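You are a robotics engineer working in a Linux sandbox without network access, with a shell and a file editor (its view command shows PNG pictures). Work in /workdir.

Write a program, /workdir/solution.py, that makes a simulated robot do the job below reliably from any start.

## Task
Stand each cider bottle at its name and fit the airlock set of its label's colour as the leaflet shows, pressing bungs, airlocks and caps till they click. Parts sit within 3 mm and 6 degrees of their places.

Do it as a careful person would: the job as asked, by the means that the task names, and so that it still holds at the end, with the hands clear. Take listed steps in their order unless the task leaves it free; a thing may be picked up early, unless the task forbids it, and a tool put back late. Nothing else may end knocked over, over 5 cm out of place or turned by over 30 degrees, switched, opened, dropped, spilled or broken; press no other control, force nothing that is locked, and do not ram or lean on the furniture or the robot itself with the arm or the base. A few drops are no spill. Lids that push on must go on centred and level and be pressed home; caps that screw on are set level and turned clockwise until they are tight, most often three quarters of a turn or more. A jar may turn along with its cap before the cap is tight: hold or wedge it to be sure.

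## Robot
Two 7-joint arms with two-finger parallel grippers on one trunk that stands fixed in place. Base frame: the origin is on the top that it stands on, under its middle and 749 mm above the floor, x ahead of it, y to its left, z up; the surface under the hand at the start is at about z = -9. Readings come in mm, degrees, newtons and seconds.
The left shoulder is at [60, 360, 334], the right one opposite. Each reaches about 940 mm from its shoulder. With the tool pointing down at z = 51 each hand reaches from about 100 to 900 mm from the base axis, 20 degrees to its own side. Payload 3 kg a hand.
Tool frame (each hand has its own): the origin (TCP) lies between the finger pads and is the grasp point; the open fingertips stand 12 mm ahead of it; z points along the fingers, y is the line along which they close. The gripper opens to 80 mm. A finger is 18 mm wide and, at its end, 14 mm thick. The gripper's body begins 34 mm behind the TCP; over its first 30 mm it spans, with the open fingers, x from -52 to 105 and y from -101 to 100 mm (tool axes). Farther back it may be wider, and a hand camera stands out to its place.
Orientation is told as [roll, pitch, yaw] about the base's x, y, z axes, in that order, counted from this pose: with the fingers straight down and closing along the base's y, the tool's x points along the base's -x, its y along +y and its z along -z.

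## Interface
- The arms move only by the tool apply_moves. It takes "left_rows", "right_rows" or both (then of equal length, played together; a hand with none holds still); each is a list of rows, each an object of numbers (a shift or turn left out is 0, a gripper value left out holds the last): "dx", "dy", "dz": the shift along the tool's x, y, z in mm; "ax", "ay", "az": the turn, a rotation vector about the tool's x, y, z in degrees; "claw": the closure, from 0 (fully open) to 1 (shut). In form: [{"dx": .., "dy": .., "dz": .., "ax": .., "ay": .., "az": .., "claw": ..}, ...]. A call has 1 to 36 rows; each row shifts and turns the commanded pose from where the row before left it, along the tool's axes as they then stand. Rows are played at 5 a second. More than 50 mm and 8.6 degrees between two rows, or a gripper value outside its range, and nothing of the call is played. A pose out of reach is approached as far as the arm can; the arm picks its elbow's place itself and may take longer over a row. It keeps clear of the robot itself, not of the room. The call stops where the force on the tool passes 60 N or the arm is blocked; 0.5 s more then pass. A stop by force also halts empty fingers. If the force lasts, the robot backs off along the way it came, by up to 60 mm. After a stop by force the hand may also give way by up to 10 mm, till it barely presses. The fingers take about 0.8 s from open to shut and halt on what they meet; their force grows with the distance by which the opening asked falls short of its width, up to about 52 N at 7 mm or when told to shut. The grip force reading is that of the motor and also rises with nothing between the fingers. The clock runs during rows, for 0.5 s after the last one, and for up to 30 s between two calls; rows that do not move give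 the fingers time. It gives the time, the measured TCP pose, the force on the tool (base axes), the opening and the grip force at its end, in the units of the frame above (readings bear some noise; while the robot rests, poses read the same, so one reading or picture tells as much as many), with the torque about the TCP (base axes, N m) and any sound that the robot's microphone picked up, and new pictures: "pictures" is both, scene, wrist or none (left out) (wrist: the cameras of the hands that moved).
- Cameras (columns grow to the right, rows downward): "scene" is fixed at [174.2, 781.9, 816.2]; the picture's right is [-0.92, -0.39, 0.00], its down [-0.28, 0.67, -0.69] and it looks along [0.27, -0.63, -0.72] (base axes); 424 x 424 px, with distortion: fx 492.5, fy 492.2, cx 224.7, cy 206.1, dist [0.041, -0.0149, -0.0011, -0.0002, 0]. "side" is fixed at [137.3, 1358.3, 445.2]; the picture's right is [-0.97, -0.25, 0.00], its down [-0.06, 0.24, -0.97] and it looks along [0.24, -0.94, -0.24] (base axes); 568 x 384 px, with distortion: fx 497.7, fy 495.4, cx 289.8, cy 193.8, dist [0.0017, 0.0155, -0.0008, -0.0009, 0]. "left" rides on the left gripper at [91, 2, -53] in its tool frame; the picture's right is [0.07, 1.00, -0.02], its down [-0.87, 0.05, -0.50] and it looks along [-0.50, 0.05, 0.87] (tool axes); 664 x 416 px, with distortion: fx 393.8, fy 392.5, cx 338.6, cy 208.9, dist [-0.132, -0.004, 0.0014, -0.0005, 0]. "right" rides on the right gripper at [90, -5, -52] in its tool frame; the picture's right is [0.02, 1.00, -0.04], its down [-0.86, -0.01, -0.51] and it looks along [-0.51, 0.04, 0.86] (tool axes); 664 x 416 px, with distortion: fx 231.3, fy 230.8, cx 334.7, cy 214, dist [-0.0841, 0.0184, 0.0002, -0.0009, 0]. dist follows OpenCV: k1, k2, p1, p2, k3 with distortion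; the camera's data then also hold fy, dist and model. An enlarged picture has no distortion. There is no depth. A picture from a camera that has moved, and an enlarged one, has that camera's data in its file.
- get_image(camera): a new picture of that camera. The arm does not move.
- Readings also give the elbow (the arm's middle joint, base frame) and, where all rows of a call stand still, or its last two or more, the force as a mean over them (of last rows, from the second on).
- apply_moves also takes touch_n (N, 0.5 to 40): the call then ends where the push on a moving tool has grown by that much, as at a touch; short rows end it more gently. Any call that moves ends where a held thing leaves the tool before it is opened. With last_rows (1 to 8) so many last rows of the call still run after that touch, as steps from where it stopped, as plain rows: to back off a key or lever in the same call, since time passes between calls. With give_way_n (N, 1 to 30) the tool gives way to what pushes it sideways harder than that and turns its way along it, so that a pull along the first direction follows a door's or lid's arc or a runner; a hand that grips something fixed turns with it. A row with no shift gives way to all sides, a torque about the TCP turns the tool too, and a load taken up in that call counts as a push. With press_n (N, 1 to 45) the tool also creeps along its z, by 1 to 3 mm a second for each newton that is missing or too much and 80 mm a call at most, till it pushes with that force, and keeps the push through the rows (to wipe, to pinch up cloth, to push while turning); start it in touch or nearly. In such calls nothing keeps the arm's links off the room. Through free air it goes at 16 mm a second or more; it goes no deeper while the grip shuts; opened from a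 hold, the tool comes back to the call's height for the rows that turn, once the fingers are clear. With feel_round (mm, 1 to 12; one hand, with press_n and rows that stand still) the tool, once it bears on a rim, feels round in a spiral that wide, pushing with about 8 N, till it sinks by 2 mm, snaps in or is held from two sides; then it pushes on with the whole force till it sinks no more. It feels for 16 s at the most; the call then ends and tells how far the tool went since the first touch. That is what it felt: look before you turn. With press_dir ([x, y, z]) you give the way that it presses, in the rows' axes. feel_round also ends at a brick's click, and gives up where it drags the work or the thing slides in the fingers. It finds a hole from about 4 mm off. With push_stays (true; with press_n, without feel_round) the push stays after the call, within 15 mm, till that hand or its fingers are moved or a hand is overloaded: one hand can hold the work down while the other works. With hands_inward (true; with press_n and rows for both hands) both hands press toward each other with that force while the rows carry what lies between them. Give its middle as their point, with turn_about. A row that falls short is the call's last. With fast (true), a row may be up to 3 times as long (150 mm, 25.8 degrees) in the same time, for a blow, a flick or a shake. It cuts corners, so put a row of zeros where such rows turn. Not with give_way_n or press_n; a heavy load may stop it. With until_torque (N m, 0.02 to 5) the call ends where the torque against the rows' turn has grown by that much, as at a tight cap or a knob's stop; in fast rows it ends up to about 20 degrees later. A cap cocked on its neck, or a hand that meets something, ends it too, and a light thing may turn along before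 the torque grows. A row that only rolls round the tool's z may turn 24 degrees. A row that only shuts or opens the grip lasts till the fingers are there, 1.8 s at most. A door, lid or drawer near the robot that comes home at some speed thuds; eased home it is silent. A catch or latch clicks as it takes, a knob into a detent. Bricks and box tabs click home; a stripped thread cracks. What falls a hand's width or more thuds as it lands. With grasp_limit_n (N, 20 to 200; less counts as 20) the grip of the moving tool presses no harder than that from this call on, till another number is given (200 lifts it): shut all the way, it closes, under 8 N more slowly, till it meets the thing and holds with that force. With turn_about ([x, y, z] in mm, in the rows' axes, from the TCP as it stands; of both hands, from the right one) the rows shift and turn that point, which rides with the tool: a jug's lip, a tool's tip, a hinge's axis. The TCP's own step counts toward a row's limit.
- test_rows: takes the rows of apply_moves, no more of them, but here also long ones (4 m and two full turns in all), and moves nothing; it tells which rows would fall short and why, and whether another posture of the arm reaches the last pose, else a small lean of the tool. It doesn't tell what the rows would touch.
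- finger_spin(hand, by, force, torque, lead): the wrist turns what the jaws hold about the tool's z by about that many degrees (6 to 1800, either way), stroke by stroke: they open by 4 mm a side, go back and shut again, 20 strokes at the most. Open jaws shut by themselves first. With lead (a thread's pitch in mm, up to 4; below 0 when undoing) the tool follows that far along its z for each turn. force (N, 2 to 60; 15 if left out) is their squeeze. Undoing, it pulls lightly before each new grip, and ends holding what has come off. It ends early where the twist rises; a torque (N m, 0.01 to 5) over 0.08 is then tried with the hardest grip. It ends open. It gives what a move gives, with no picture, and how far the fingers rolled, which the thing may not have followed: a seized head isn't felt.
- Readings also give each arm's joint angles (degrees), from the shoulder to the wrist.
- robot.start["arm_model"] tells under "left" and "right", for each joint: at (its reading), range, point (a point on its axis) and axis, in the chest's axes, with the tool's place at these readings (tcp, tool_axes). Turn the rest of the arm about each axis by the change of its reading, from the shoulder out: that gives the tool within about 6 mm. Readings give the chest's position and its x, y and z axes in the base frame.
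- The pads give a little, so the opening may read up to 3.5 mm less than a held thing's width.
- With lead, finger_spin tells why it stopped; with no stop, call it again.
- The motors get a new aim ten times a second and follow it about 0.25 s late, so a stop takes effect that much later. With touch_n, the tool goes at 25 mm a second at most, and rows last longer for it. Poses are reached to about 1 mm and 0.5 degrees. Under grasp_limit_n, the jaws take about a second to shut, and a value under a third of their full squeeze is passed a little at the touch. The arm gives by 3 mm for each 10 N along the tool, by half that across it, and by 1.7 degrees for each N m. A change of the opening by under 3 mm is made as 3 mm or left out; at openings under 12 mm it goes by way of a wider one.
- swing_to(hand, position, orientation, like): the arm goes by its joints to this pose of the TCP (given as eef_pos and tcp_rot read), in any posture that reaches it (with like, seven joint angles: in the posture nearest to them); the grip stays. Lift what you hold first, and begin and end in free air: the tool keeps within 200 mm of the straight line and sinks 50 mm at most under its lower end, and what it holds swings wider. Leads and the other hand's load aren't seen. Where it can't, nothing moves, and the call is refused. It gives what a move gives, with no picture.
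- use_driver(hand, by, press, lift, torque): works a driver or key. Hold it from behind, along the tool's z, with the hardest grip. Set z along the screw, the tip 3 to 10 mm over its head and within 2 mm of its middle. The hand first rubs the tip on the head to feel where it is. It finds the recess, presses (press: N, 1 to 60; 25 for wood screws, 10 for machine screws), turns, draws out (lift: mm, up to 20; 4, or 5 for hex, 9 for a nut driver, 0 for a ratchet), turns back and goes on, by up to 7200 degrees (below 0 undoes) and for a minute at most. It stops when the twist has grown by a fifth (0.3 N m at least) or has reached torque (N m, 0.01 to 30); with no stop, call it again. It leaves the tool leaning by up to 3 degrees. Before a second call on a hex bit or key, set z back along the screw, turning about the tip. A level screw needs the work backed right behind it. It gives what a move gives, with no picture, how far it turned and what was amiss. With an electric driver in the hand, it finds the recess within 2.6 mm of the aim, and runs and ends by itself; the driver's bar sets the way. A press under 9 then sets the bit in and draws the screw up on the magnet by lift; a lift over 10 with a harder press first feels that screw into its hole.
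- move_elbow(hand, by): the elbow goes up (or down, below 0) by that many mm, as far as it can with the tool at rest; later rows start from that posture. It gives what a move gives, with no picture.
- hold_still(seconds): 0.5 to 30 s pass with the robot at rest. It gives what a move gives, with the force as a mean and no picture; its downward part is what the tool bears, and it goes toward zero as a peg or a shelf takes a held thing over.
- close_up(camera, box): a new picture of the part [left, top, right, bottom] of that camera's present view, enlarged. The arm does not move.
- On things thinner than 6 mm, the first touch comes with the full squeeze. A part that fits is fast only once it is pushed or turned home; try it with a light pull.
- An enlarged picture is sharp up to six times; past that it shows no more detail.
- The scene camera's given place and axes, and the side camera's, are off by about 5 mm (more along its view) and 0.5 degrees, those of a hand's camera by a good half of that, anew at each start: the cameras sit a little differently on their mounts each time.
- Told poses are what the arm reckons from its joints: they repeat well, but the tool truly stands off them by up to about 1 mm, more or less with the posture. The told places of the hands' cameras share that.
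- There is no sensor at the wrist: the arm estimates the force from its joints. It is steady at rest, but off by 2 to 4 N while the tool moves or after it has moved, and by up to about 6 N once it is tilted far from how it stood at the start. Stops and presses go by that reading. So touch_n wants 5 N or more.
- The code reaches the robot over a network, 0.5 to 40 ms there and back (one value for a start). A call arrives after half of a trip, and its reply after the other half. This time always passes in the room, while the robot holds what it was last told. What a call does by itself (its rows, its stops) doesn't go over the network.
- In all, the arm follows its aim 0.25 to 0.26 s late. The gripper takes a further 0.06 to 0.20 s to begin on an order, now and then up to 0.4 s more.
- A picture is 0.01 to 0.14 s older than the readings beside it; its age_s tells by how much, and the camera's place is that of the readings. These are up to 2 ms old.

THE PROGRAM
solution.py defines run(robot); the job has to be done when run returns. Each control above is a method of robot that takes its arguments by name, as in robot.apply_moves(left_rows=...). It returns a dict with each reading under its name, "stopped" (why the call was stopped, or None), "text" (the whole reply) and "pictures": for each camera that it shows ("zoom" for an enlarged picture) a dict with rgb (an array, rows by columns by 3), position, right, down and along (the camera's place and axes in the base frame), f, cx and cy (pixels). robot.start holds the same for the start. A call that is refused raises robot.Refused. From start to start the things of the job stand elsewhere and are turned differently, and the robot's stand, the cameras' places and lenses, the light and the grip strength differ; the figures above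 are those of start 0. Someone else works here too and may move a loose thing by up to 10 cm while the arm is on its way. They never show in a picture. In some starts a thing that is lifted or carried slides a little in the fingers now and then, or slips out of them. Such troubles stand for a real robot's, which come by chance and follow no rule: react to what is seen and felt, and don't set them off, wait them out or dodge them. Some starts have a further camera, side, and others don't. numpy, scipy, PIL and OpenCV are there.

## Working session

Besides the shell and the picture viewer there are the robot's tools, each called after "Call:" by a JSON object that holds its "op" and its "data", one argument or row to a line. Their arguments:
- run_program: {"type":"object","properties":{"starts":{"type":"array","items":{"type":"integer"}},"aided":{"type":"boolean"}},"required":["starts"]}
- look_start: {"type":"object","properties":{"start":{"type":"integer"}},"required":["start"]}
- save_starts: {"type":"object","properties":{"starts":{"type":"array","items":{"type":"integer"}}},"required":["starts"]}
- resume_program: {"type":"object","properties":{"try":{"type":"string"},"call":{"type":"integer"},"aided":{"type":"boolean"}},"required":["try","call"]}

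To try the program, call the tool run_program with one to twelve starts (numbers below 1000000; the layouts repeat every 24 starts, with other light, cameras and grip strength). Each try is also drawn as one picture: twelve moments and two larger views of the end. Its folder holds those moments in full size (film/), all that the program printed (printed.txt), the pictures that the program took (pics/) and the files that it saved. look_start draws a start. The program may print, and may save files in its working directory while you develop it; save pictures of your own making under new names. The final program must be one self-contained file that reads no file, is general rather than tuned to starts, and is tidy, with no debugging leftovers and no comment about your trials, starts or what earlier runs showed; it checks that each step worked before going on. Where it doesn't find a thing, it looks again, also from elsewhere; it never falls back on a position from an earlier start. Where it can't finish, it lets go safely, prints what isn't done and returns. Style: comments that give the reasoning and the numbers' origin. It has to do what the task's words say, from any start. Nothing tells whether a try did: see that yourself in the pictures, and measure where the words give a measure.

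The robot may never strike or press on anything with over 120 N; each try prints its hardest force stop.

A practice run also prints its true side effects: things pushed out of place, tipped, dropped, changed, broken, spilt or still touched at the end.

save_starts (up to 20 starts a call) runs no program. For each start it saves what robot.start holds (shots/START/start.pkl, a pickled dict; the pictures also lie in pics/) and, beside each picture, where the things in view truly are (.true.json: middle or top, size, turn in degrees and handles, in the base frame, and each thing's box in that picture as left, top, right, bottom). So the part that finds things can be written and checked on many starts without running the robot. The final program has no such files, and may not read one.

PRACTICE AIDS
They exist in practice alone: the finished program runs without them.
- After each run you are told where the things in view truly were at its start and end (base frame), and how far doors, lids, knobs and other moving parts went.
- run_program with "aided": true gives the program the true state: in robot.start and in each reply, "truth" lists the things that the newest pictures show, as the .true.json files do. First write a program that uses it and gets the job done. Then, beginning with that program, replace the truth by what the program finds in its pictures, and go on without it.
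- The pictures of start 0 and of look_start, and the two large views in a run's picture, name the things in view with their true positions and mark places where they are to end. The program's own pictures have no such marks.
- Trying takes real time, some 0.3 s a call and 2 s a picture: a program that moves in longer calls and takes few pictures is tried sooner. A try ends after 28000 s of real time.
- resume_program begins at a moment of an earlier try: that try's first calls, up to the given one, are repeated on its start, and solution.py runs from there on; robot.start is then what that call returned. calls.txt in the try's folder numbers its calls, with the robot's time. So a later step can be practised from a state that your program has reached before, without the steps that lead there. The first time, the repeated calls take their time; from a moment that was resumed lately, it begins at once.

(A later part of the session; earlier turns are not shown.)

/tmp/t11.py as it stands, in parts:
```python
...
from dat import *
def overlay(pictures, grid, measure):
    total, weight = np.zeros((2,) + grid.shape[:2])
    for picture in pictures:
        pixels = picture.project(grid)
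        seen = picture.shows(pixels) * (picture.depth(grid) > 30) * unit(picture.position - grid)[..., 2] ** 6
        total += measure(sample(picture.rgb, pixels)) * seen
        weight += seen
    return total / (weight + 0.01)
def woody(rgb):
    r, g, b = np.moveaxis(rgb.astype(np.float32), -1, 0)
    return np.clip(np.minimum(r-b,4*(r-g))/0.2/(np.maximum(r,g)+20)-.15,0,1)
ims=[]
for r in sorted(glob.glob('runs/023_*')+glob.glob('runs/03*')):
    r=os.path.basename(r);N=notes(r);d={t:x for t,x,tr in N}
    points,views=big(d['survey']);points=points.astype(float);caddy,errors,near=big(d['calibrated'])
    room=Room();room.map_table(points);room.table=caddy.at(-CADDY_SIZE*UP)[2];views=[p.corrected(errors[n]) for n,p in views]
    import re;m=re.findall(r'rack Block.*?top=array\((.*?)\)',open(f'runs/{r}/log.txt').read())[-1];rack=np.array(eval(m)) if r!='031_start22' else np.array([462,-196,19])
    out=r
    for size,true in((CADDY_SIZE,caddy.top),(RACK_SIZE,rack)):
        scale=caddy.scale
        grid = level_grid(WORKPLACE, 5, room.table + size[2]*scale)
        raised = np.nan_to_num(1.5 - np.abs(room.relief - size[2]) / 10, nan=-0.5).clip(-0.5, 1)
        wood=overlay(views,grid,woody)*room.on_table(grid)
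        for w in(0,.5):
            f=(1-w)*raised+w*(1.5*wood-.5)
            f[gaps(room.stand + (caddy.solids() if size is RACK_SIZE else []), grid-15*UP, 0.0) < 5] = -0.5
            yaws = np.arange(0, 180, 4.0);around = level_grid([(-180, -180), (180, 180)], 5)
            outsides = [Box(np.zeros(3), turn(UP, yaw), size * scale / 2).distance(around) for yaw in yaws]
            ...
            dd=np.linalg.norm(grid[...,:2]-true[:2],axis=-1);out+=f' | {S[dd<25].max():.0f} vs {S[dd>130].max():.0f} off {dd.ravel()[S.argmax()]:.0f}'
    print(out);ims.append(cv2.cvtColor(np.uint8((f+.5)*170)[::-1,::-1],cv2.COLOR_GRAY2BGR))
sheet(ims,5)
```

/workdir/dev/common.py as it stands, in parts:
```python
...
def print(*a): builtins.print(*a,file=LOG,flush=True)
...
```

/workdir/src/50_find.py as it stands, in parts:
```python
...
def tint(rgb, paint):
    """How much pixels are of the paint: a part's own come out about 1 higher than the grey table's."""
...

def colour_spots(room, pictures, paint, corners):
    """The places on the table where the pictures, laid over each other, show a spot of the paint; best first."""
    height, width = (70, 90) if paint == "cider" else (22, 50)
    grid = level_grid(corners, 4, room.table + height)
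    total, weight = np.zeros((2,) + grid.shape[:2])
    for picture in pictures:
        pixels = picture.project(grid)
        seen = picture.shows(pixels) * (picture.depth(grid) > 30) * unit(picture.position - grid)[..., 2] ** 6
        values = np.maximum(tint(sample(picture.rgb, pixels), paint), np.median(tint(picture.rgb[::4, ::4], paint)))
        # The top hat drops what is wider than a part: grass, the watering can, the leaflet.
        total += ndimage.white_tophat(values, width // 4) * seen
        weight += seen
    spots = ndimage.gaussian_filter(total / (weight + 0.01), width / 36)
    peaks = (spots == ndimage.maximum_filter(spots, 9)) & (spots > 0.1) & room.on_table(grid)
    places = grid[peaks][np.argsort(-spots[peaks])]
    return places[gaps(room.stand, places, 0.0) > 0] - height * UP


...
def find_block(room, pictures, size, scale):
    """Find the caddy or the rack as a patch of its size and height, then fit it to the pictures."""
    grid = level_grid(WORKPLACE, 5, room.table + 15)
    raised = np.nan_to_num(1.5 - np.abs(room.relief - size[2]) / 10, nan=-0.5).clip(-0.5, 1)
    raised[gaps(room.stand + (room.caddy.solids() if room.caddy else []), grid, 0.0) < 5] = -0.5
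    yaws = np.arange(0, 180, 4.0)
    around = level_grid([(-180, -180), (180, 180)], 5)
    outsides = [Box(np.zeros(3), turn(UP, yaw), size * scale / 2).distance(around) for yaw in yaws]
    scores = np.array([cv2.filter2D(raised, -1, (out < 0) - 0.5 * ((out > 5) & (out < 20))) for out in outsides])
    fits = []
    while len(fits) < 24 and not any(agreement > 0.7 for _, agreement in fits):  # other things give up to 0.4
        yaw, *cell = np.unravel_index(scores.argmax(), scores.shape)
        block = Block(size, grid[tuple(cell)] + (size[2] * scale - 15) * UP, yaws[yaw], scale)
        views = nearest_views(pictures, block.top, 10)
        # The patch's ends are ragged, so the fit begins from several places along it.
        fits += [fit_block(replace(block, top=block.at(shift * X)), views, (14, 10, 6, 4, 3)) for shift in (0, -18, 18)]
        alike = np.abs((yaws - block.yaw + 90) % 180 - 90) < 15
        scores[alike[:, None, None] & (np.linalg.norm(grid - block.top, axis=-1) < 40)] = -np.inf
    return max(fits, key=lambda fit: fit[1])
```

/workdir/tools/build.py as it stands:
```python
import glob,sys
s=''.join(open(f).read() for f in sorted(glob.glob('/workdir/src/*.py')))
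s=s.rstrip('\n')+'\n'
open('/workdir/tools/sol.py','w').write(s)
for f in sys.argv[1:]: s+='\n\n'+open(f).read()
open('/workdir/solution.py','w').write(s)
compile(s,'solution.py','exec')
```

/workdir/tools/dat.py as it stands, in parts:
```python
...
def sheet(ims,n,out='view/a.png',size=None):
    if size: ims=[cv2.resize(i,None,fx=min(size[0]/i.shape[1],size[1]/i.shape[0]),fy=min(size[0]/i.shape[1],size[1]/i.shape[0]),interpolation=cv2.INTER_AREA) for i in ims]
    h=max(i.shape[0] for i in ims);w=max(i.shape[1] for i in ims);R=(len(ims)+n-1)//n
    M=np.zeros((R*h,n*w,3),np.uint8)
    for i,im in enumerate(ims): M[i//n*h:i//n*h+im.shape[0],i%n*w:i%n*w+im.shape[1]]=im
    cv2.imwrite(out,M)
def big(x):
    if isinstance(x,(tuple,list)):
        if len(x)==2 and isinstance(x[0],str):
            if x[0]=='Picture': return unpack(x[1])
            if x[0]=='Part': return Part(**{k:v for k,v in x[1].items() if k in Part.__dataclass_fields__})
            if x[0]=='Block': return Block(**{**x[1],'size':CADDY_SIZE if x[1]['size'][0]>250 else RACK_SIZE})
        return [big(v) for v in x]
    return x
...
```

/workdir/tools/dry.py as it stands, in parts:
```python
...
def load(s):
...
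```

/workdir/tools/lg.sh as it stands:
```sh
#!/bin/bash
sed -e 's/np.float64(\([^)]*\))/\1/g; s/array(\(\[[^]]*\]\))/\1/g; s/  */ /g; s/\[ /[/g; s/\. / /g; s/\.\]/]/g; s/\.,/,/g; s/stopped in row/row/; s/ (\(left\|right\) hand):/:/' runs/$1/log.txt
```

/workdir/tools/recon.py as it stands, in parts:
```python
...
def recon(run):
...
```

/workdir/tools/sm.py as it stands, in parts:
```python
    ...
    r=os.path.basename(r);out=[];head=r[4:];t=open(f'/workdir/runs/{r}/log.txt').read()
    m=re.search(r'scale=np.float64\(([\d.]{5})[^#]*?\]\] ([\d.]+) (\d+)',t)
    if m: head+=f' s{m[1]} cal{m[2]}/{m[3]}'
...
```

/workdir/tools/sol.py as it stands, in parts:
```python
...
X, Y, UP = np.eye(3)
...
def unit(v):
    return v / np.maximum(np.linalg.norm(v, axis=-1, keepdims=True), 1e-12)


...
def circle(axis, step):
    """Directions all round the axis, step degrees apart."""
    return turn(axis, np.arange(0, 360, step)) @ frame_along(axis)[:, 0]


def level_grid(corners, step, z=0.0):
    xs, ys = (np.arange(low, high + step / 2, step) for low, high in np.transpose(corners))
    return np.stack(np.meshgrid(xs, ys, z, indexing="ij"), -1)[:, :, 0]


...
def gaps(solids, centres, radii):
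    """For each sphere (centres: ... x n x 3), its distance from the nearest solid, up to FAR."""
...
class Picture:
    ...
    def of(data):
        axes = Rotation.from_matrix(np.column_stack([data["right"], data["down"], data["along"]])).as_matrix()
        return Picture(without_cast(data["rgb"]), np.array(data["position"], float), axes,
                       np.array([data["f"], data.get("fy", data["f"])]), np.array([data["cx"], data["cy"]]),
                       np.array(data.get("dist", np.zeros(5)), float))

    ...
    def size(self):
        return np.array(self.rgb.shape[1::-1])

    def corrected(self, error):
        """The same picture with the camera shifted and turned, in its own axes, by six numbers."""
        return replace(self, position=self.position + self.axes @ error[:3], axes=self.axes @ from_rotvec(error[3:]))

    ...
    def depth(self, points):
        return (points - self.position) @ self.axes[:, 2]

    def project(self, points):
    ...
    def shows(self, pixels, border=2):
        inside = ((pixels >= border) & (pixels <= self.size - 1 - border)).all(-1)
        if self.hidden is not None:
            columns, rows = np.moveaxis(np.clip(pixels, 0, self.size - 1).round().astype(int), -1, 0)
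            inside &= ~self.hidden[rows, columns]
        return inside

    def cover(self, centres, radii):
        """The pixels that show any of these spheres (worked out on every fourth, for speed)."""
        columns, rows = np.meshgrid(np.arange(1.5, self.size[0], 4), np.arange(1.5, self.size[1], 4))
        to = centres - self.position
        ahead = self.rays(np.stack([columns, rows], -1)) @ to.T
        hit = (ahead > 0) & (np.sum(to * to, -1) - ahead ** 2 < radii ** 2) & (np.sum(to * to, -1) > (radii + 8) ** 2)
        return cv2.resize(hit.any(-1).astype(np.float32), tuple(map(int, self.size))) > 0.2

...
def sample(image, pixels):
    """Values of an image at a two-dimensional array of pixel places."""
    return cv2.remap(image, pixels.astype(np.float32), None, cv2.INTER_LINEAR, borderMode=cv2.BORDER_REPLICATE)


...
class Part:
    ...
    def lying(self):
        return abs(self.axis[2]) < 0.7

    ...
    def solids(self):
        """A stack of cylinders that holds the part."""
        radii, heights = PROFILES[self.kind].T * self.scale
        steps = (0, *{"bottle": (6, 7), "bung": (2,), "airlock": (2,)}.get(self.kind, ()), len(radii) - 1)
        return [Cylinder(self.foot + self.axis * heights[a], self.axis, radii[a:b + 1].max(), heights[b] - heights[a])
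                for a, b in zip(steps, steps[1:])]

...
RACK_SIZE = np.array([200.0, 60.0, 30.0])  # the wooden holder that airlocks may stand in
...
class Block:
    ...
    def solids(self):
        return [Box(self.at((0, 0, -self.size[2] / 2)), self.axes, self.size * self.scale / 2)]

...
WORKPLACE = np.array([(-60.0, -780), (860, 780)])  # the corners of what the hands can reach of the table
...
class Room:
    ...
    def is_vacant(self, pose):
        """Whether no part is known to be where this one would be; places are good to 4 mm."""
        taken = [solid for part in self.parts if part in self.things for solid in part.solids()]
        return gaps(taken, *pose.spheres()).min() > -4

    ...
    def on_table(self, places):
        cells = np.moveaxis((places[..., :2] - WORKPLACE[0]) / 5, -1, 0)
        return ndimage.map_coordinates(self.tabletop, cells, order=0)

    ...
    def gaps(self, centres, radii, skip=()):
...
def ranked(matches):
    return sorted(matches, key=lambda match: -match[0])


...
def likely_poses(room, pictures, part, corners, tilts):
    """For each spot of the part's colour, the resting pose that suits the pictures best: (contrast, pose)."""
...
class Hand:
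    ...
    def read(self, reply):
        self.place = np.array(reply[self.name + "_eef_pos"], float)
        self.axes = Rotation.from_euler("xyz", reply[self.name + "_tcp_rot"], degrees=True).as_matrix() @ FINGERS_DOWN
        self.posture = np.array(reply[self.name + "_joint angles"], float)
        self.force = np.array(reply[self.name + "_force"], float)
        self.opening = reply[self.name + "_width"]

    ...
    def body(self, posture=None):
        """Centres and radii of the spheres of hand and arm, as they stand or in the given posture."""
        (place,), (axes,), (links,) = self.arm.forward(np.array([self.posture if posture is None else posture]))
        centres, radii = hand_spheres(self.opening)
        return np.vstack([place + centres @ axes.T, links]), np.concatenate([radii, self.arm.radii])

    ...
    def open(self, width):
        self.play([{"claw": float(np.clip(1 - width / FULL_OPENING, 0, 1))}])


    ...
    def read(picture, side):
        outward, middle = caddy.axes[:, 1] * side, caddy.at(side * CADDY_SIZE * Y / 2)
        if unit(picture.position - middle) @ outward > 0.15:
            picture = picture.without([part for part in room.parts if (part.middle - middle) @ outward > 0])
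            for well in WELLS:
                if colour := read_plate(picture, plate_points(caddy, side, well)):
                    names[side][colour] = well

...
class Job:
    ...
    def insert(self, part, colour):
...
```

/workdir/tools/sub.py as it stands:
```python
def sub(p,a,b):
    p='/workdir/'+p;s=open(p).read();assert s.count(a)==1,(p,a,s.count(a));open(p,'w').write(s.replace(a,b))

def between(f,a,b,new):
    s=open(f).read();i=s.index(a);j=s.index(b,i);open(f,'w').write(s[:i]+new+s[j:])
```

View /workdir/view/a.png

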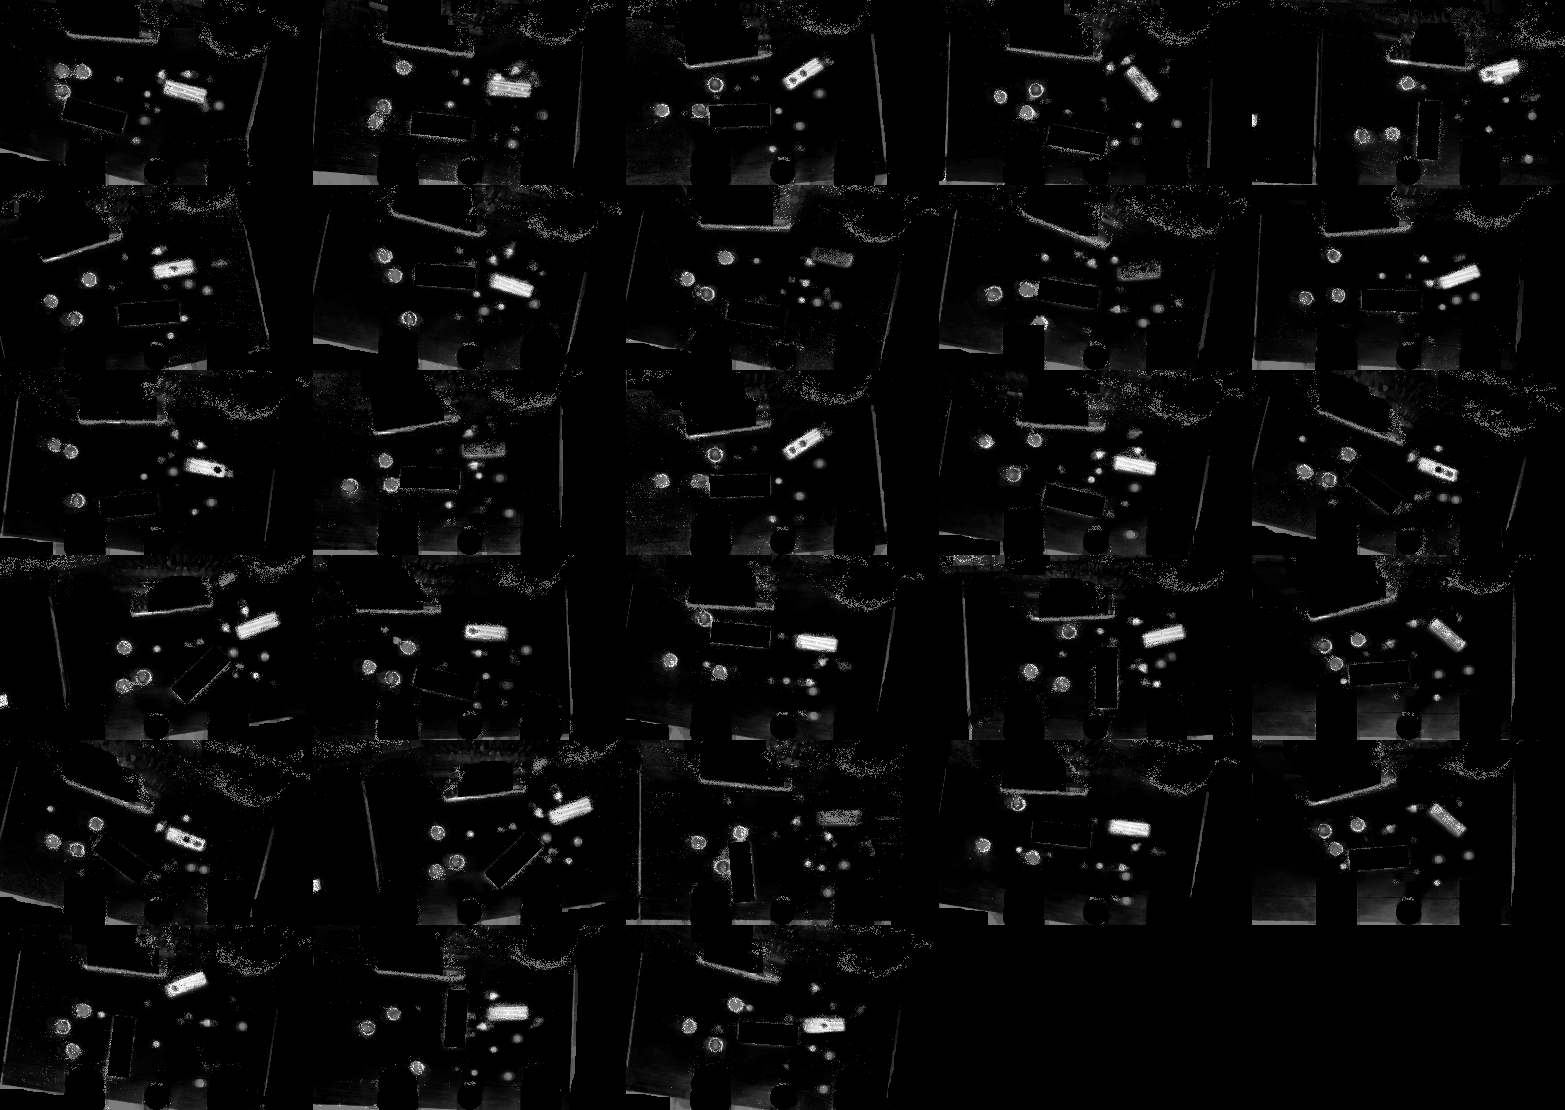

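```bash
cd /workdir && python3 - <<'E'
import sys;sys.path.insert(0,'tools')
from sub import sub,between
f='src/50_find.py'
between(f,'def colour_spots(','    peaks = (spots','''def overlay(pictures, grid, measure):
    """A map of measure(colours, picture) over a level grid: the mean of the pictures, steep views counting most."""
    total, weight = np.zeros((2,) + grid.shape[:2])
    for picture in pictures:
        pixels = picture.project(grid)
        seen = picture.shows(pixels) * (picture.depth(grid) > 30) * unit(picture.position - grid)[..., 2] ** 6
        total += measure(sample(picture.rgb, pixels), picture.rgb[::4, ::4]) * seen
        weight += seen
    return total / (weight + 0.01)


def colour_spots(room, pictures, paint, corners):
    """The places on the table where the pictures show a spot of the paint; best first."""
    def spotted(colours, whole):
        # The top hat drops what is wider than a part: grass, the watering can, the leaflet.
        return ndimage.white_tophat(np.maximum(tint(colours, paint), np.median(tint(whole, paint))), width // 4)

    height, width = (70, 90) if paint == "cider" else (22, 50)
    grid = level_grid(corners, 4, room.table + height)
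    spots = ndimage.gaussian_filter(overlay(pictures, grid, spotted), width / 36)
''')
between(f,'    """Find the caddy or the rack','    yaws = np.arange','''    """Find the caddy or the rack as a patch of its size, raised and unlike the table; then fit it to the pictures."""
    def brown_or_dark(colours, whole):
        darker = np.median(tint(whole, "white")) - tint(colours, "white") - 1  # shadows take up to a third of the light
        return np.maximum(tint(colours, "cider"), darker).clip(0, 1)

    grid = level_grid(WORKPLACE, 5, room.table + size[2] * scale)
    raised = np.nan_to_num(2.2 - np.abs(room.relief - size[2]) / 10).clip(0, 1)
    likely = 0.75 * (raised + overlay(pictures, grid, brown_or_dark) * room.on_table(grid)) - 0.5
    likely[gaps(room.stand + (room.caddy.solids() if room.caddy else []), grid - 15 * UP, 0.0) < 5] = -0.5
''')
sub(f,'cv2.filter2D(raised,','cv2.filter2D(likely,')
sub(f,'grid[tuple(cell)] + (size[2] * scale - 15) * UP,','grid[tuple(cell)],')
s=open('/tmp/t11.py').read()
a=s.index('def overlay');b=s.index('ims=[]')
s=s[:a]+'''def woody(colours, whole):
        darker = np.median(tint(whole, "white")) - tint(colours, "white") - 1
        return np.maximum(tint(colours, "cider"), darker).clip(0, 1)
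'''+s[b:]
s=s.replace('np.nan_to_num(1.5 - np.abs(room.relief - size[2]) / 10, nan=-0.5).clip(-0.5, 1)','1.5*np.nan_to_num(2.2 - np.abs(room.relief - size[2]) / 10).clip(0, 1)-.5').replace('for w in(0,.5)','for w in(.5,)')
s=s.replace("    print(out)","    room.caddy=caddy;b,ag=find_block(room,views,RACK_SIZE,scale);out+=f' fit {ag:.2f} {np.linalg.norm(b.top-rack):.0f}'\n    print(out)")
open('/tmp/t11.py','w').write(s)
E
python3 tools/build.py; python3 /tmp/t11.py
```

```text
023_start0 | 1094 vs 540 off 5 | 340 vs 144 off 4 fit 0.98 0
023_start1 | 1119 vs 467 off 3 | 272 vs 157 off 15 fit 0.99 0
023_start10 | 1076 vs 676 off 2 | 341 vs 134 off 4 fit 0.97 0
023_start11 | 999 vs 387 off 1 | 292 vs 140 off 1 fit 1.00 0
023_start12 | 1029 vs 458 off 2 | 326 vs 169 off 7 fit 0.97 0
023_start13 | 1143 vs 492 off 3 | 361 vs 197 off 3 fit 0.99 0
023_start14 | 1106 vs 591 off 2 | 387 vs 167 off 5 fit 1.00 0
023_start15 | 1016 vs 423 off 5 | 344 vs 238 off 1 fit 0.96 0
023_start23 | 1091 vs 743 off 5 | 342 vs 133 off 4 fit 1.00 0
023_start3 | 1081 vs 519 off 2 | 365 vs 163 off 3 fit 1.00 0
023_start6 | 988 vs 427 off 4 | 332 vs 141 off 1 fit 0.96 0
023_start8 | 1060 vs 634 off 3 | 375 vs 133 off 3 fit 0.99 0
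030_start10 | 1066 vs 703 off 7 | 334 vs 136 off 4 fit 0.97 0
030_start16 | 1109 vs 475 off 4 | 406 vs 187 off 2 fit 1.00 0
030_start17 | 883 vs 467 off 2 | 333 vs 236 off 2 fit 0.92 0
030_start18 | 1149 vs 488 off 6 | 376 vs 183 off 12 fit 1.00 0
030_start19 | 1108 vs 559 off 4 | 350 vs 149 off 5 fit 0.96 0
030_start20 | 1027 vs 560 off 1 | 377 vs 131 off 3 fit 1.00 0
030_start21 | 1136 vs 510 off 0 | 366 vs 185 off 2 fit 0.98 0
030_start22 | 1015 vs 565 off 5 | 275 vs 133 off 3 fit 1.00 0
031_start17 | 897 vs 477 off 2 | 333 vs 138 off 3 fit 0.92 0
031_start18 | 1146 vs 500 off 2 | 360 vs 160 off 12 fit 1.00 0
031_start2 | 980 vs 584 off 6 | 435 vs 148 off 1 fit 0.99 0
031_start20 | 1060 vs 408 off 1 | 397 vs 123 off 3 fit 1.00 0
031_start22 | 1021 vs 581 off 3 | 246 vs 138 off 3 fit 0.99 1
031_start5 | 1056 vs 427 off 1 | 407 vs 175 off 4 fit 0.99 0
031_start7 | 1032 vs 504 off 1 | 326 vs 138 off 4 fit 1.00 0
031_start9 | 1057 vs 629 off 4 | 364 vs 141 off 3 fit 0.98 0
```

```bash
cd /workdir && for s in 7 22; do tools/lg.sh 031_start$s | grep -B4 -A2 "sabotage" | head -8 | cut -c1-150; ls runs/031_start$s/pics | grep zoom.png | head -30 | tr '\n' ' '; echo; done; cat runs/031_start7/pics/$(ls runs/031_start7/pics | grep zoom.json | head -1); echo; tools/lg.sh 031_start5 | grep -A42 "#18 examine" | cut -c1-190
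```

```text
 243 apply l 281.6 [528.9 -79.5 129.3] F [-4.7 -1.6 -3.7] w 29.0 
 244 apply l 282.7 [529.8 -79.7 130.8] F [-5.8 -1.5 -0.2] w 60.0 
 245 apply l 284.4 [527.6 -78.2 183.7] F [-4.7 -0.7 -0.3] w 60.0 
 246 apply l 285.2 [530.5 -79.6 190.4] F [-5.9 -1.6 -0.9] w 60.0 
Setback with the green bottle: sabotage.
#15 search green bottle 10 0.3 [451.1 -543.4 63.1] [0 0 1] 
#16 examine green bottle 3 0.28 [439.9 -523.2 40.4] [-0.9 0.2 0.3] 
027_zoom.png 037_zoom.png 053_zoom.png 063_zoom.png 087_zoom.png 099_zoom.png 1001_zoom.png 1005_zoom.png 1010_zoom.png 1034_zoom.png 1044_zoom.png 1049_zoom.png 1055_zoom.png 1068_zoom.png 1075_zoom.png 1089_zoom.png 1093_zoom.png 1097_zoom.png 1100_zoom.png 1115_zoom.png 1126_zoom.png 1130_zoom.png 1135_zoom.png 1145_zoom.png 1150_zoom.png 1156_zoom.png 115_zoom.png 1163_zoom.png 1170_zoom.png 1175_zoom.png 
 254 apply l 293.5 [440.2 -0.2 142.3] F [-0.4 0.9 -3.6] w 29.9 
 255 apply l 295.6 [512.7 -42 122.5] F [-3.8 2 -3.9] w 29.9 
 256 apply l 296.7 [512.8 -42 121.8] F [-2.9 1.5 -1.5] w 59.8 
 257 apply l 298.5 [512.5 -42.1 181.5] F [-2.2 2.1 -2 ] w 59.8 
Setback with the green bottle: sabotage.
#15 search green bottle 2 0.32 [347.6 189.6 20.1] [0.3 1 0 ] 
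#16 examine green bottle 3 0.25 [350.5 193.6 44 ] [1 -0 -0] 
--
027_zoom.png 037_zoom.png 053_zoom.png 064_zoom.png 087_zoom.png 098_zoom.png 1012_zoom.png 1017_zoom.png 1021_zoom.png 1026_zoom.png 1030_zoom.png 1040_zoom.png 1051_zoom.png 1059_zoom.png 1064_zoom.png 1070_zoom.png 1081_zoom.png 1095_zoom.png 1099_zoom.png 1112_zoom.png 1125_zoom.png 1136_zoom.png 114_zoom.png 1154_zoom.png 1160_zoom.png 1166_zoom.png 1172_zoom.png 1176_zoom.png 1181_zoom.png 1185_zoom.png 
{"position": [234.9, 185.1, 530.1], "right": [-0.0019, 1.0, -0.0008], "down": [1.0, 0.0019, 0.0037], "along": [0.0037, -0.0008, -1.0], "f": 476.5, "cx": 361.7, "cy": 240.0, "age_s": 0.115}
#18 examine green bottle 3 0.8 [461 -94.3 22.3] [0.5 -0.9 -0 ] 
#19 plan green bottle left 9.4 -75 [386.2 -13.8 22.2] 
 311 apply l 368.6 [483 -104.3 134.5] F [-1 -0.9 0.4] w 71.5 
#20 measure green bottle [-0.3 -0.1 0.1] 0 0.77 | err [0.7 0.6 -0.5] prior [1 0.7 -0.7] tilt -0
 317 apply l 374.0 [460 -93.9 75.8] F [1.3 0.4 -0.9] w 71.5 
 318 apply l 376.5 [459.5 -94.9 25.6] F [0.2 0.5 -1.1] w 71.5 
 319 apply l 378.1 [459.7 -94.8 25.8] F [0.2 0.4 -1 ] w 60.1 
 320 apply l 379.6 [459.5 -94.1 75.5] F [0.4 0.2 -9.3] w 60.1 
 321 apply l 382.2 [459 -94.5 191.1] F [1.6 0.7 -10.2] w 60.1 
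#21 load green bottle [0.6 -0.1 0 ] 2.2 0.77 | err [0.9 0 -0.3] prior [0.6 0.5 -0.4] tilt 0
#22 load green bottle [-1 0.6 -0.4] 0.0 0.77 | err [0.5 1.1 0 ] prior [0.2 -0.1 -0.2] tilt -0
 333 apply l 397.3 [385.9 -14.3 40.8] F [-0.9 -1 -8.7] w 60.1 
 334 apply l 400.0 [386.1 -14.5 26.4] F [0.4 0.4 -6.8] w 60.1 row 10: TOUCH 
 335 apply l 400.9 [386.1 -14 26.7] F [0.4 -0.5 -0.7] w 71.0 
 336 apply l 402.4 [386 -14.2 76.9] F [-0.2 -0.4 -1.5] w 71.0 
#23 plan green bottle left 9.4 43 None 
 337 apply l 404.0 [386 -14.1 76.7] F [-0.3 -0.4 -1.5] w 42.0 
#24 measure green bottle [-0.1 -0.1 0 ] 0 0.76 | err [0.1 0.1 -0.8] prior [0.2 0.2 -0.8] tilt 0
 346 apply l 412.6 [336.8 -62.9 74.5] F [0.1 1.1 -2.5] w 42.0 
 347 apply l 415.2 [337.1 -62.9 25 ] F [0.2 0.4 -2 ] w 42.0 
 348 apply l 416.6 [337.2 -62.9 25 ] F [0.5 0.4 -2.3] w 30.3 
 349 apply l 418.1 [337.6 -63.5 74.5] F [-0.7 0.5 -5.9] w 30.0 
 350 apply l 419.5 [337.9 -62.6 128.8] F [-0.9 0.4 -2.7] w 0.0 row 5: the held thing left the tool 
Setback with the green bottle: the green bottle is not in the fingers.
#25 search green bottle 1 0.81 [375.5 -31.7 22.2] [-0.7 -0.7 0 ] 
#26 examine green bottle 3 0.77 [375.4 -30.1 22.3] [-0.7 -0.7 0 ] 
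#27 plan green bottle left 10.6 90 [333.8 -66.2 22.2] 
 378 apply l 464.4 [387.6 -108.7 102.5] F [-2.9 -0.2 -2.1] w 41.9 
#28 measure green bottle [1.1 0 0.1] 0 0.86 | err [1.5 -0 -0.6] prior [0.4 -0.1 -0.7] tilt 0
 384 apply l 470.1 [330.8 -72 76.4] F [0.1 0.1 0.3] w 41.9 
 385 apply l 472.6 [331.4 -74.4 26.6] F [-0.5 0.2 -0.3] w 41.9 
 386 apply l 474.0 [331.3 -74.2 26.6] F [-1.4 -0.5 -0.2] w 30.2 
 387 apply l 475.5 [330.7 -73.7 75.3] F [-0.3 0.2 -8.9] w 30.0 
 388 apply l 478.2 [329.7 -73.9 192.5] F [0.1 -0.9 -8.3] w 30.0 
#29 load green bottle [-3.8 -0.1 25 ] 23.7 0.72 | err [0.4 0.8 -1.6] prior [3.4 3.6 23.4] tilt -23
Setback with the green bottle: there is no room where the arm is to go.
#30 load green bottle [0.2 0.4 -1.4] 0.3 0.77 | err [-0.7 -0.4 -1.1] prior [-0.1 0.9 -1.5] tilt 1
#31 caddy [0 0 0] 0.0 
Setback with the green bottle: the caddy is not seen where it was.
#32 load green bottle [0.4 -0.2 -0.2] 0.0 0.83 | err [-0.8 -0.8 -1.1] prior [-0.9 -0.4 -0.8] tilt -0
#33 caddy [0 0 0] 0.0 
Setback with the green bottle: the caddy is not seen where it was.
Setback with the green bottle: there is no room where the arm is to go.
```

```bash
cd /workdir && cat > tools/pics.py <<'E'
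import sys,glob,json,os;sys.path.insert(0,'/workdir/tools')
from recon import *
def run_pics(run,a,b):
    room,L,R,views,N=recon(run);errors=big([x for t,x,tr in N if t=='calibrated'][-1])[1]
    out=[]
    for n,c,k,r,_ in pickle.load(open(f'runs/{run}/calls.pkl','rb')):
        if 'left_eef_pos' in r: L.read(r);R.read(r)
        if a<=n<=b and c=='close_up':
            f=sorted(glob.glob(f'runs/{run}/pics/*_zoom.png'),key=lambda f:abs(int(os.path.basename(f).split('_')[0])-n))[0]
            d=json.load(open(f[:-4]+'.json'));d['rgb']=cv2.imread(f)[:,:,::-1].copy()
            p=Picture.of(d).corrected(errors[int(k['camera']=='right')]);p.hidden=p.cover(*L.body())|p.cover(*R.body());out.append(p)
    return room,out
E
cat > /tmp/t12.py <<'E'
import sys;sys.path.insert(0,'tools')
from pics import *
ims=[];S=[]
for run,a,true in(('031_start7',246,(573,-25,23)),('031_start22',257,(453,162,21))):
    room,P=run_pics(run,a,a+120);part=room.parts[0];part.state='missing';true=np.array(true,float);S.append((room,P,true))
    for k in range(1,len(P)+1):
        ps=P[max(0,k-3):k];c=true[:2]+[[-200],[200]]
        print(k,[(s-true)[:2].round().tolist() for s in colour_spots(room,ps,'cider',c)][:6],[(round(s,2),(p.middle-true).round().tolist()) for s,p in ranked(likely_poses(room,ps,part,c,(0,90)))[:2]])
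    ims+=[p.rgb[:,:,::-1] for p in P[:3]]
pickle.dump(S,open('data/lying.pkl','wb'))
sheet(ims,3,size=(450,300))
E
python3 /tmp/t12.py | sed 's/np.float64//g; s/\.0//g'
```

```text
1 [] []
2 [] []
3 [[16, -88], [52, -112], [56, -200]] [((0.43), [89, -109, -1]), ((0.38), [43, -109, 40])]
4 [[56, -112], [20, -92], [60, -200]] [((0.39), [45, -102, -1]), ((0.19), [82, -193, -1])]
5 [[60, -116], [20, -92], [64, -200]] [((0.4), [69, -142, -1]), ((0.16), [80, -196, -1])]
6 [[-48, -52], [16, -84], [120, -116], [64, -200], [-116, -104], [-72, 12]] [((0.46), [12, -67, -1]), ((0.33), [-38, -40, -1])]
7 [[-48, -52], [12, -80], [120, -116], [-116, -104], [72, -160], [64, -200]] [((0.69), [14, -69, -1]), ((0.34), [-38, -40, -1])]
8 [[156, -200], [-8, -72], [-40, -56], [-124, 32], [-56, 56], [-184, -64]] [((0.73), [11, -67, -1]), ((0.71), [-27, -44, -1])]
9 [[160, -200], [-8, -72], [-72, 72], [-40, -52], [-124, 80], [-128, 40]] [((0.76), [11, -67, -1]), ((0.71), [-27, -42, -1])]
10 [[-4, -76], [148, -200], [-72, 72], [-124, 80], [-40, -52], [-68, 36]] [((0.7), [-25, -41, -1]), ((0.7), [-27, -42, -1])]
11 [[-124, 84], [-188, 100], [-64, 88], [-4, -76], [148, -200], [-40, -44]] [((0.7), [-27, -45, -1]), ((0.67), [-27, -45, -1])]
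12 [[-128, 84], [-60, 96], [8, -104], [144, -200], [-60, 52], [-200, -32]] [((0.79), [-29, -45, -1]), ((0.23), [162, -201, -1])]
13 [[-128, 84], [-60, 96], [148, 100], [156, 140], [-60, 52], [-200, -32]] [((0.85), [-29, -45, -1])]
14 [[148, 100], [156, 140], [-136, -140], [-172, -128], [44, 132], [-52, 112]] []
15 [[-92, 104], [148, 100], [156, 140], [44, 132], [-200, 112]] []
16 [[-92, 116], [20, 200], [28, 152], [-200, 108], [-36, 200]] [((0.33), [73, 135, -1])]
17 [[-92, 116], [20, 200], [28, 152], [-200, 108], [-36, 200]] [((0.33), [73, 135, -1])]
18 [[-92, 116], [20, 200], [28, 152], [-200, 112], [-36, 200]] [((0.32), [73, 135, -1])]
1 [[-168, -48], [-200, -64], [-200, 80], [-128, 140], [-92, 28]] [((0.54), [-61, -18, -1])]
2 [[-172, -48], [-200, -64], [-200, 80], [-128, 140], [-92, 28]] [((0.58), [-61, -18, -1])]
3 [[-172, -48], [-200, -64], [-200, 80], [-128, 140], [88, 164], [-92, 28]] [((0.58), [-61, -18, -1])]
4 [[-168, -48], [-200, -64], [-200, 80], [-24, -152], [-128, 140], [88, 164]] [((0.54), [-10, -164, 41]), ((0.54), [-61, -18, -1])]
5 [[-24, -152], [88, 164], [180, -76], [-36, -92], [112, -96], [104, -68]] [((0.55), [-10, -164, 41])]
6 [[-24, -152], [180, -76], [-36, -92], [112, -96], [104, -68], [108, -200]] [((0.56), [-10, -164, 41])]
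7 [[-4, -200], [-128, -160], [-24, -152], [-44, -96], [180, -76], [-80, -16]] [((0.26), [-107, 13, 41])]
8 [[-4, -200], [-128, -160], [-24, -152], [-44, -100], [-80, -16], [108, -200]] [((0.36), [7, -198, -1]), ((0.27), [-107, 13, 41])]
9 [[0, -200], [-128, -160], [-20, -68], [-80, -16], [-44, -108], [124, -96]] [((0.73), [40, -228, -1]), ((0.27), [-107, 13, 41])]
10 [[8, -180], [-20, -68], [-128, -152], [-80, -16], [120, -92]] [((0.72), [5, -197, -1]), ((0.26), [-107, 13, 41])]
11 [[8, -180], [-164, 68], [-20, -68], [-152, -84], [-100, -124], [-72, -40]] [((0.72), [5, -197, -1])]
12 [[8, -180], [-160, 72], [-148, -84], [-20, -68], [-96, -124], [-88, 56]] [((0.7), [3, -195, -1]), ((0.17), [-87, 71, -1])]
13 [[-160, 72], [-148, -88], [-36, -88], [-88, 56], [-156, -200], [36, 100]] [((0.14), [-77, 69, -1])]
14 [[-140, 72], [-168, -84], [-36, -84], [-84, 56], [-152, -188], [-40, -28]] [((0.2), [-106, 54, 41])]
15 [[-124, 24], [-36, -84], [-72, -8], [-104, -84], [-100, 80], [-112, -28]] []
16 [] []
17 [[16, -200], [4, -128], [200, -100], [168, -200]] [((0.62), [7, -200, -1])]
18 [[16, -200], [4, -128], [200, -104], [164, -200]] [((0.63), [7, -200, -1])]
19 [[16, -200], [4, -128], [200, -104], [164, -200]] [((0.68), [7, -200, -1])]
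```

View /workdir/view/a.png

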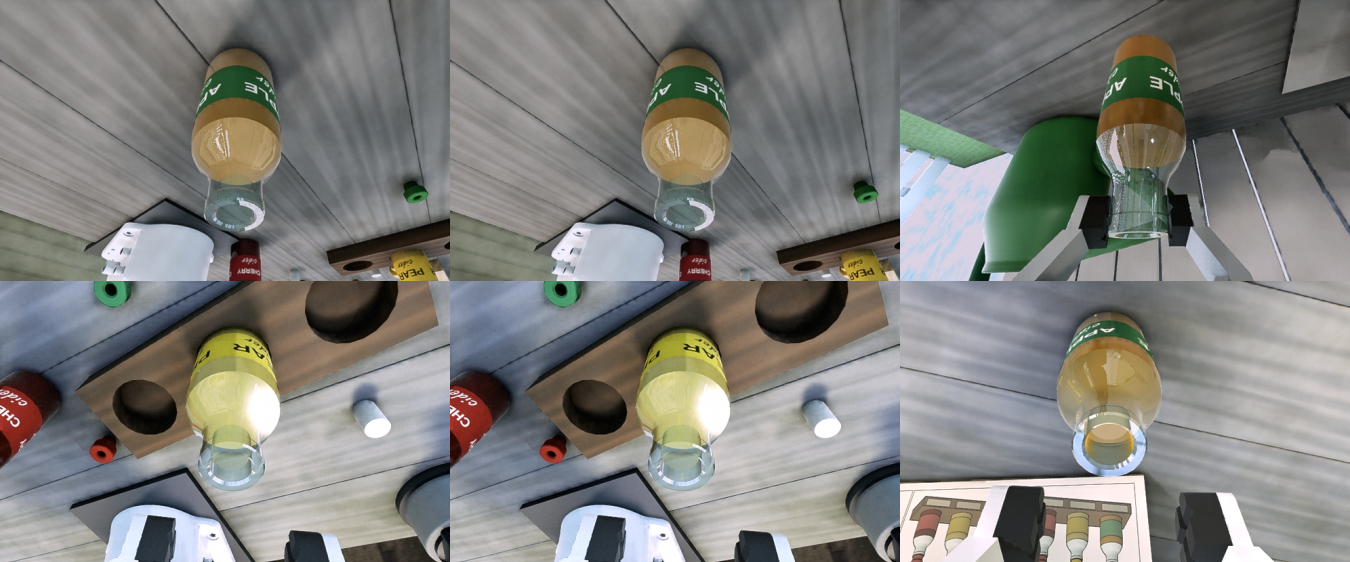

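```bash
cd /workdir && python3 - <<'E'
s=open('tools/pics.py').read()
s=s.replace("    out=[]\n","    out=[];F=iter(sorted(glob.glob(f'runs/{run}/pics/*_zoom.png'),key=lambda f:int(os.path.basename(f).split('_')[0])))\n")
s=s.replace("        if a<=n<=b and c=='close_up':\n","        if c=='close_up': f=next(F)\n        if a<=n<=b and c=='close_up':\n")
s='\n'.join(l for l in s.split('\n') if not l.strip().startswith('f=sorted'))
open('tools/pics.py','w').write(s)
E
cat > /tmp/t12.py <<'E'
import sys;sys.path.insert(0,'tools')
from pics import *
ims=[];S=[]
for run,a,true in(('031_start7',246,(573,-25,23)),('031_start22',257,(453,162,21))):
    room,P=run_pics(run,a,a+900);part=room.parts[0];part.state='missing';true=np.array(true,float)
    Q=[p for p in P if p.shows(p.project(true),40)];print(len(P),len(Q))
    for ps in([P[0]],P[:2],P[:3],Q[-3:],Q[-1:]):
        c=true[:2]+[[-250],[250]]
        print([(s-true)[:2].round().tolist() for s in colour_spots(room,ps,'cider',c)][:6],[(round(s,2),(p.middle-true).round().tolist(),room.is_vacant(p)) for s,p in ranked(likely_poses(room,ps,part,c,(0,90)))[:2]])
    ims+=[cv2.circle(p.rgb[:,:,::-1].copy(),p.project(true).astype(int),8,(255,0,255),2) for p in P[:3]+Q[-3:]];S.append((room,P[:3],Q[-3:],true))
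pickle.dump(S,open('data/lying.pkl','wb'))
sheet(ims,3,size=(400,260))
E
python3 /tmp/t12.py | sed 's/np.float64//g; s/\.0//g'
```

```text
121 28
[[-54, -50], [-26, -70], [-122, -102], [22, -250], [62, -202], [-74, 14]] [((0.83), [9, -69, -1], np.False_), ((0.38), [-43, -36, -1], np.False_)]
[[-10, -78], [174, -158], [-134, 30], [-58, 54], [-186, -66], [-146, -142]] [((0.85), [7, -69, -1], np.False_), ((0.42), [198, -171, -1], np.True_)]
[[-2, -66], [-58, 86], [-58, 50], [-38, -46], [-198, 30], [-190, 74]] [((0.87), [-29, -45, -1], np.False_), ((0.86), [-29, -44, -1], np.False_)]
[[-150, 78], [-58, 94], [-210, 66], [-34, -38], [10, -50], [-58, 54]] [((0.68), [8, -70, -1], np.False_), ((0.67), [8, -69, -1], np.False_)]
[] []
115 29
[[-6, -210], [-42, -110], [-126, -162], [-82, -18]] [((0.71), [3, -198, -1], np.False_), ((0.27), [-108, 22, -1], np.False_)]
[[-6, -210], [-42, -110], [-126, -162], [-82, -18], [122, -102]] [((0.73), [3, -198, -1], np.False_), ((0.29), [-108, 22, -1], np.False_)]
[[2, -202], [34, -246], [-126, -162], [-18, -70], [-42, -110], [-82, -18]] [((0.72), [38, -228, -1], np.False_), ((0.72), [39, -229, -1], np.False_)]
[[10, -198], [46, -238], [-114, -126], [-126, 54], [-210, -2], [-166, -130]] [((0.77), [3, -198, -1], np.False_), ((0.75), [4, -196, -1], np.False_)]
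[[10, -206], [50, -242], [-14, -102], [158, -198], [202, -54], [-86, -166]] [((0.72), [37, -227, -1], np.False_), ((0.71), [36, -226, -1], np.False_)]
```

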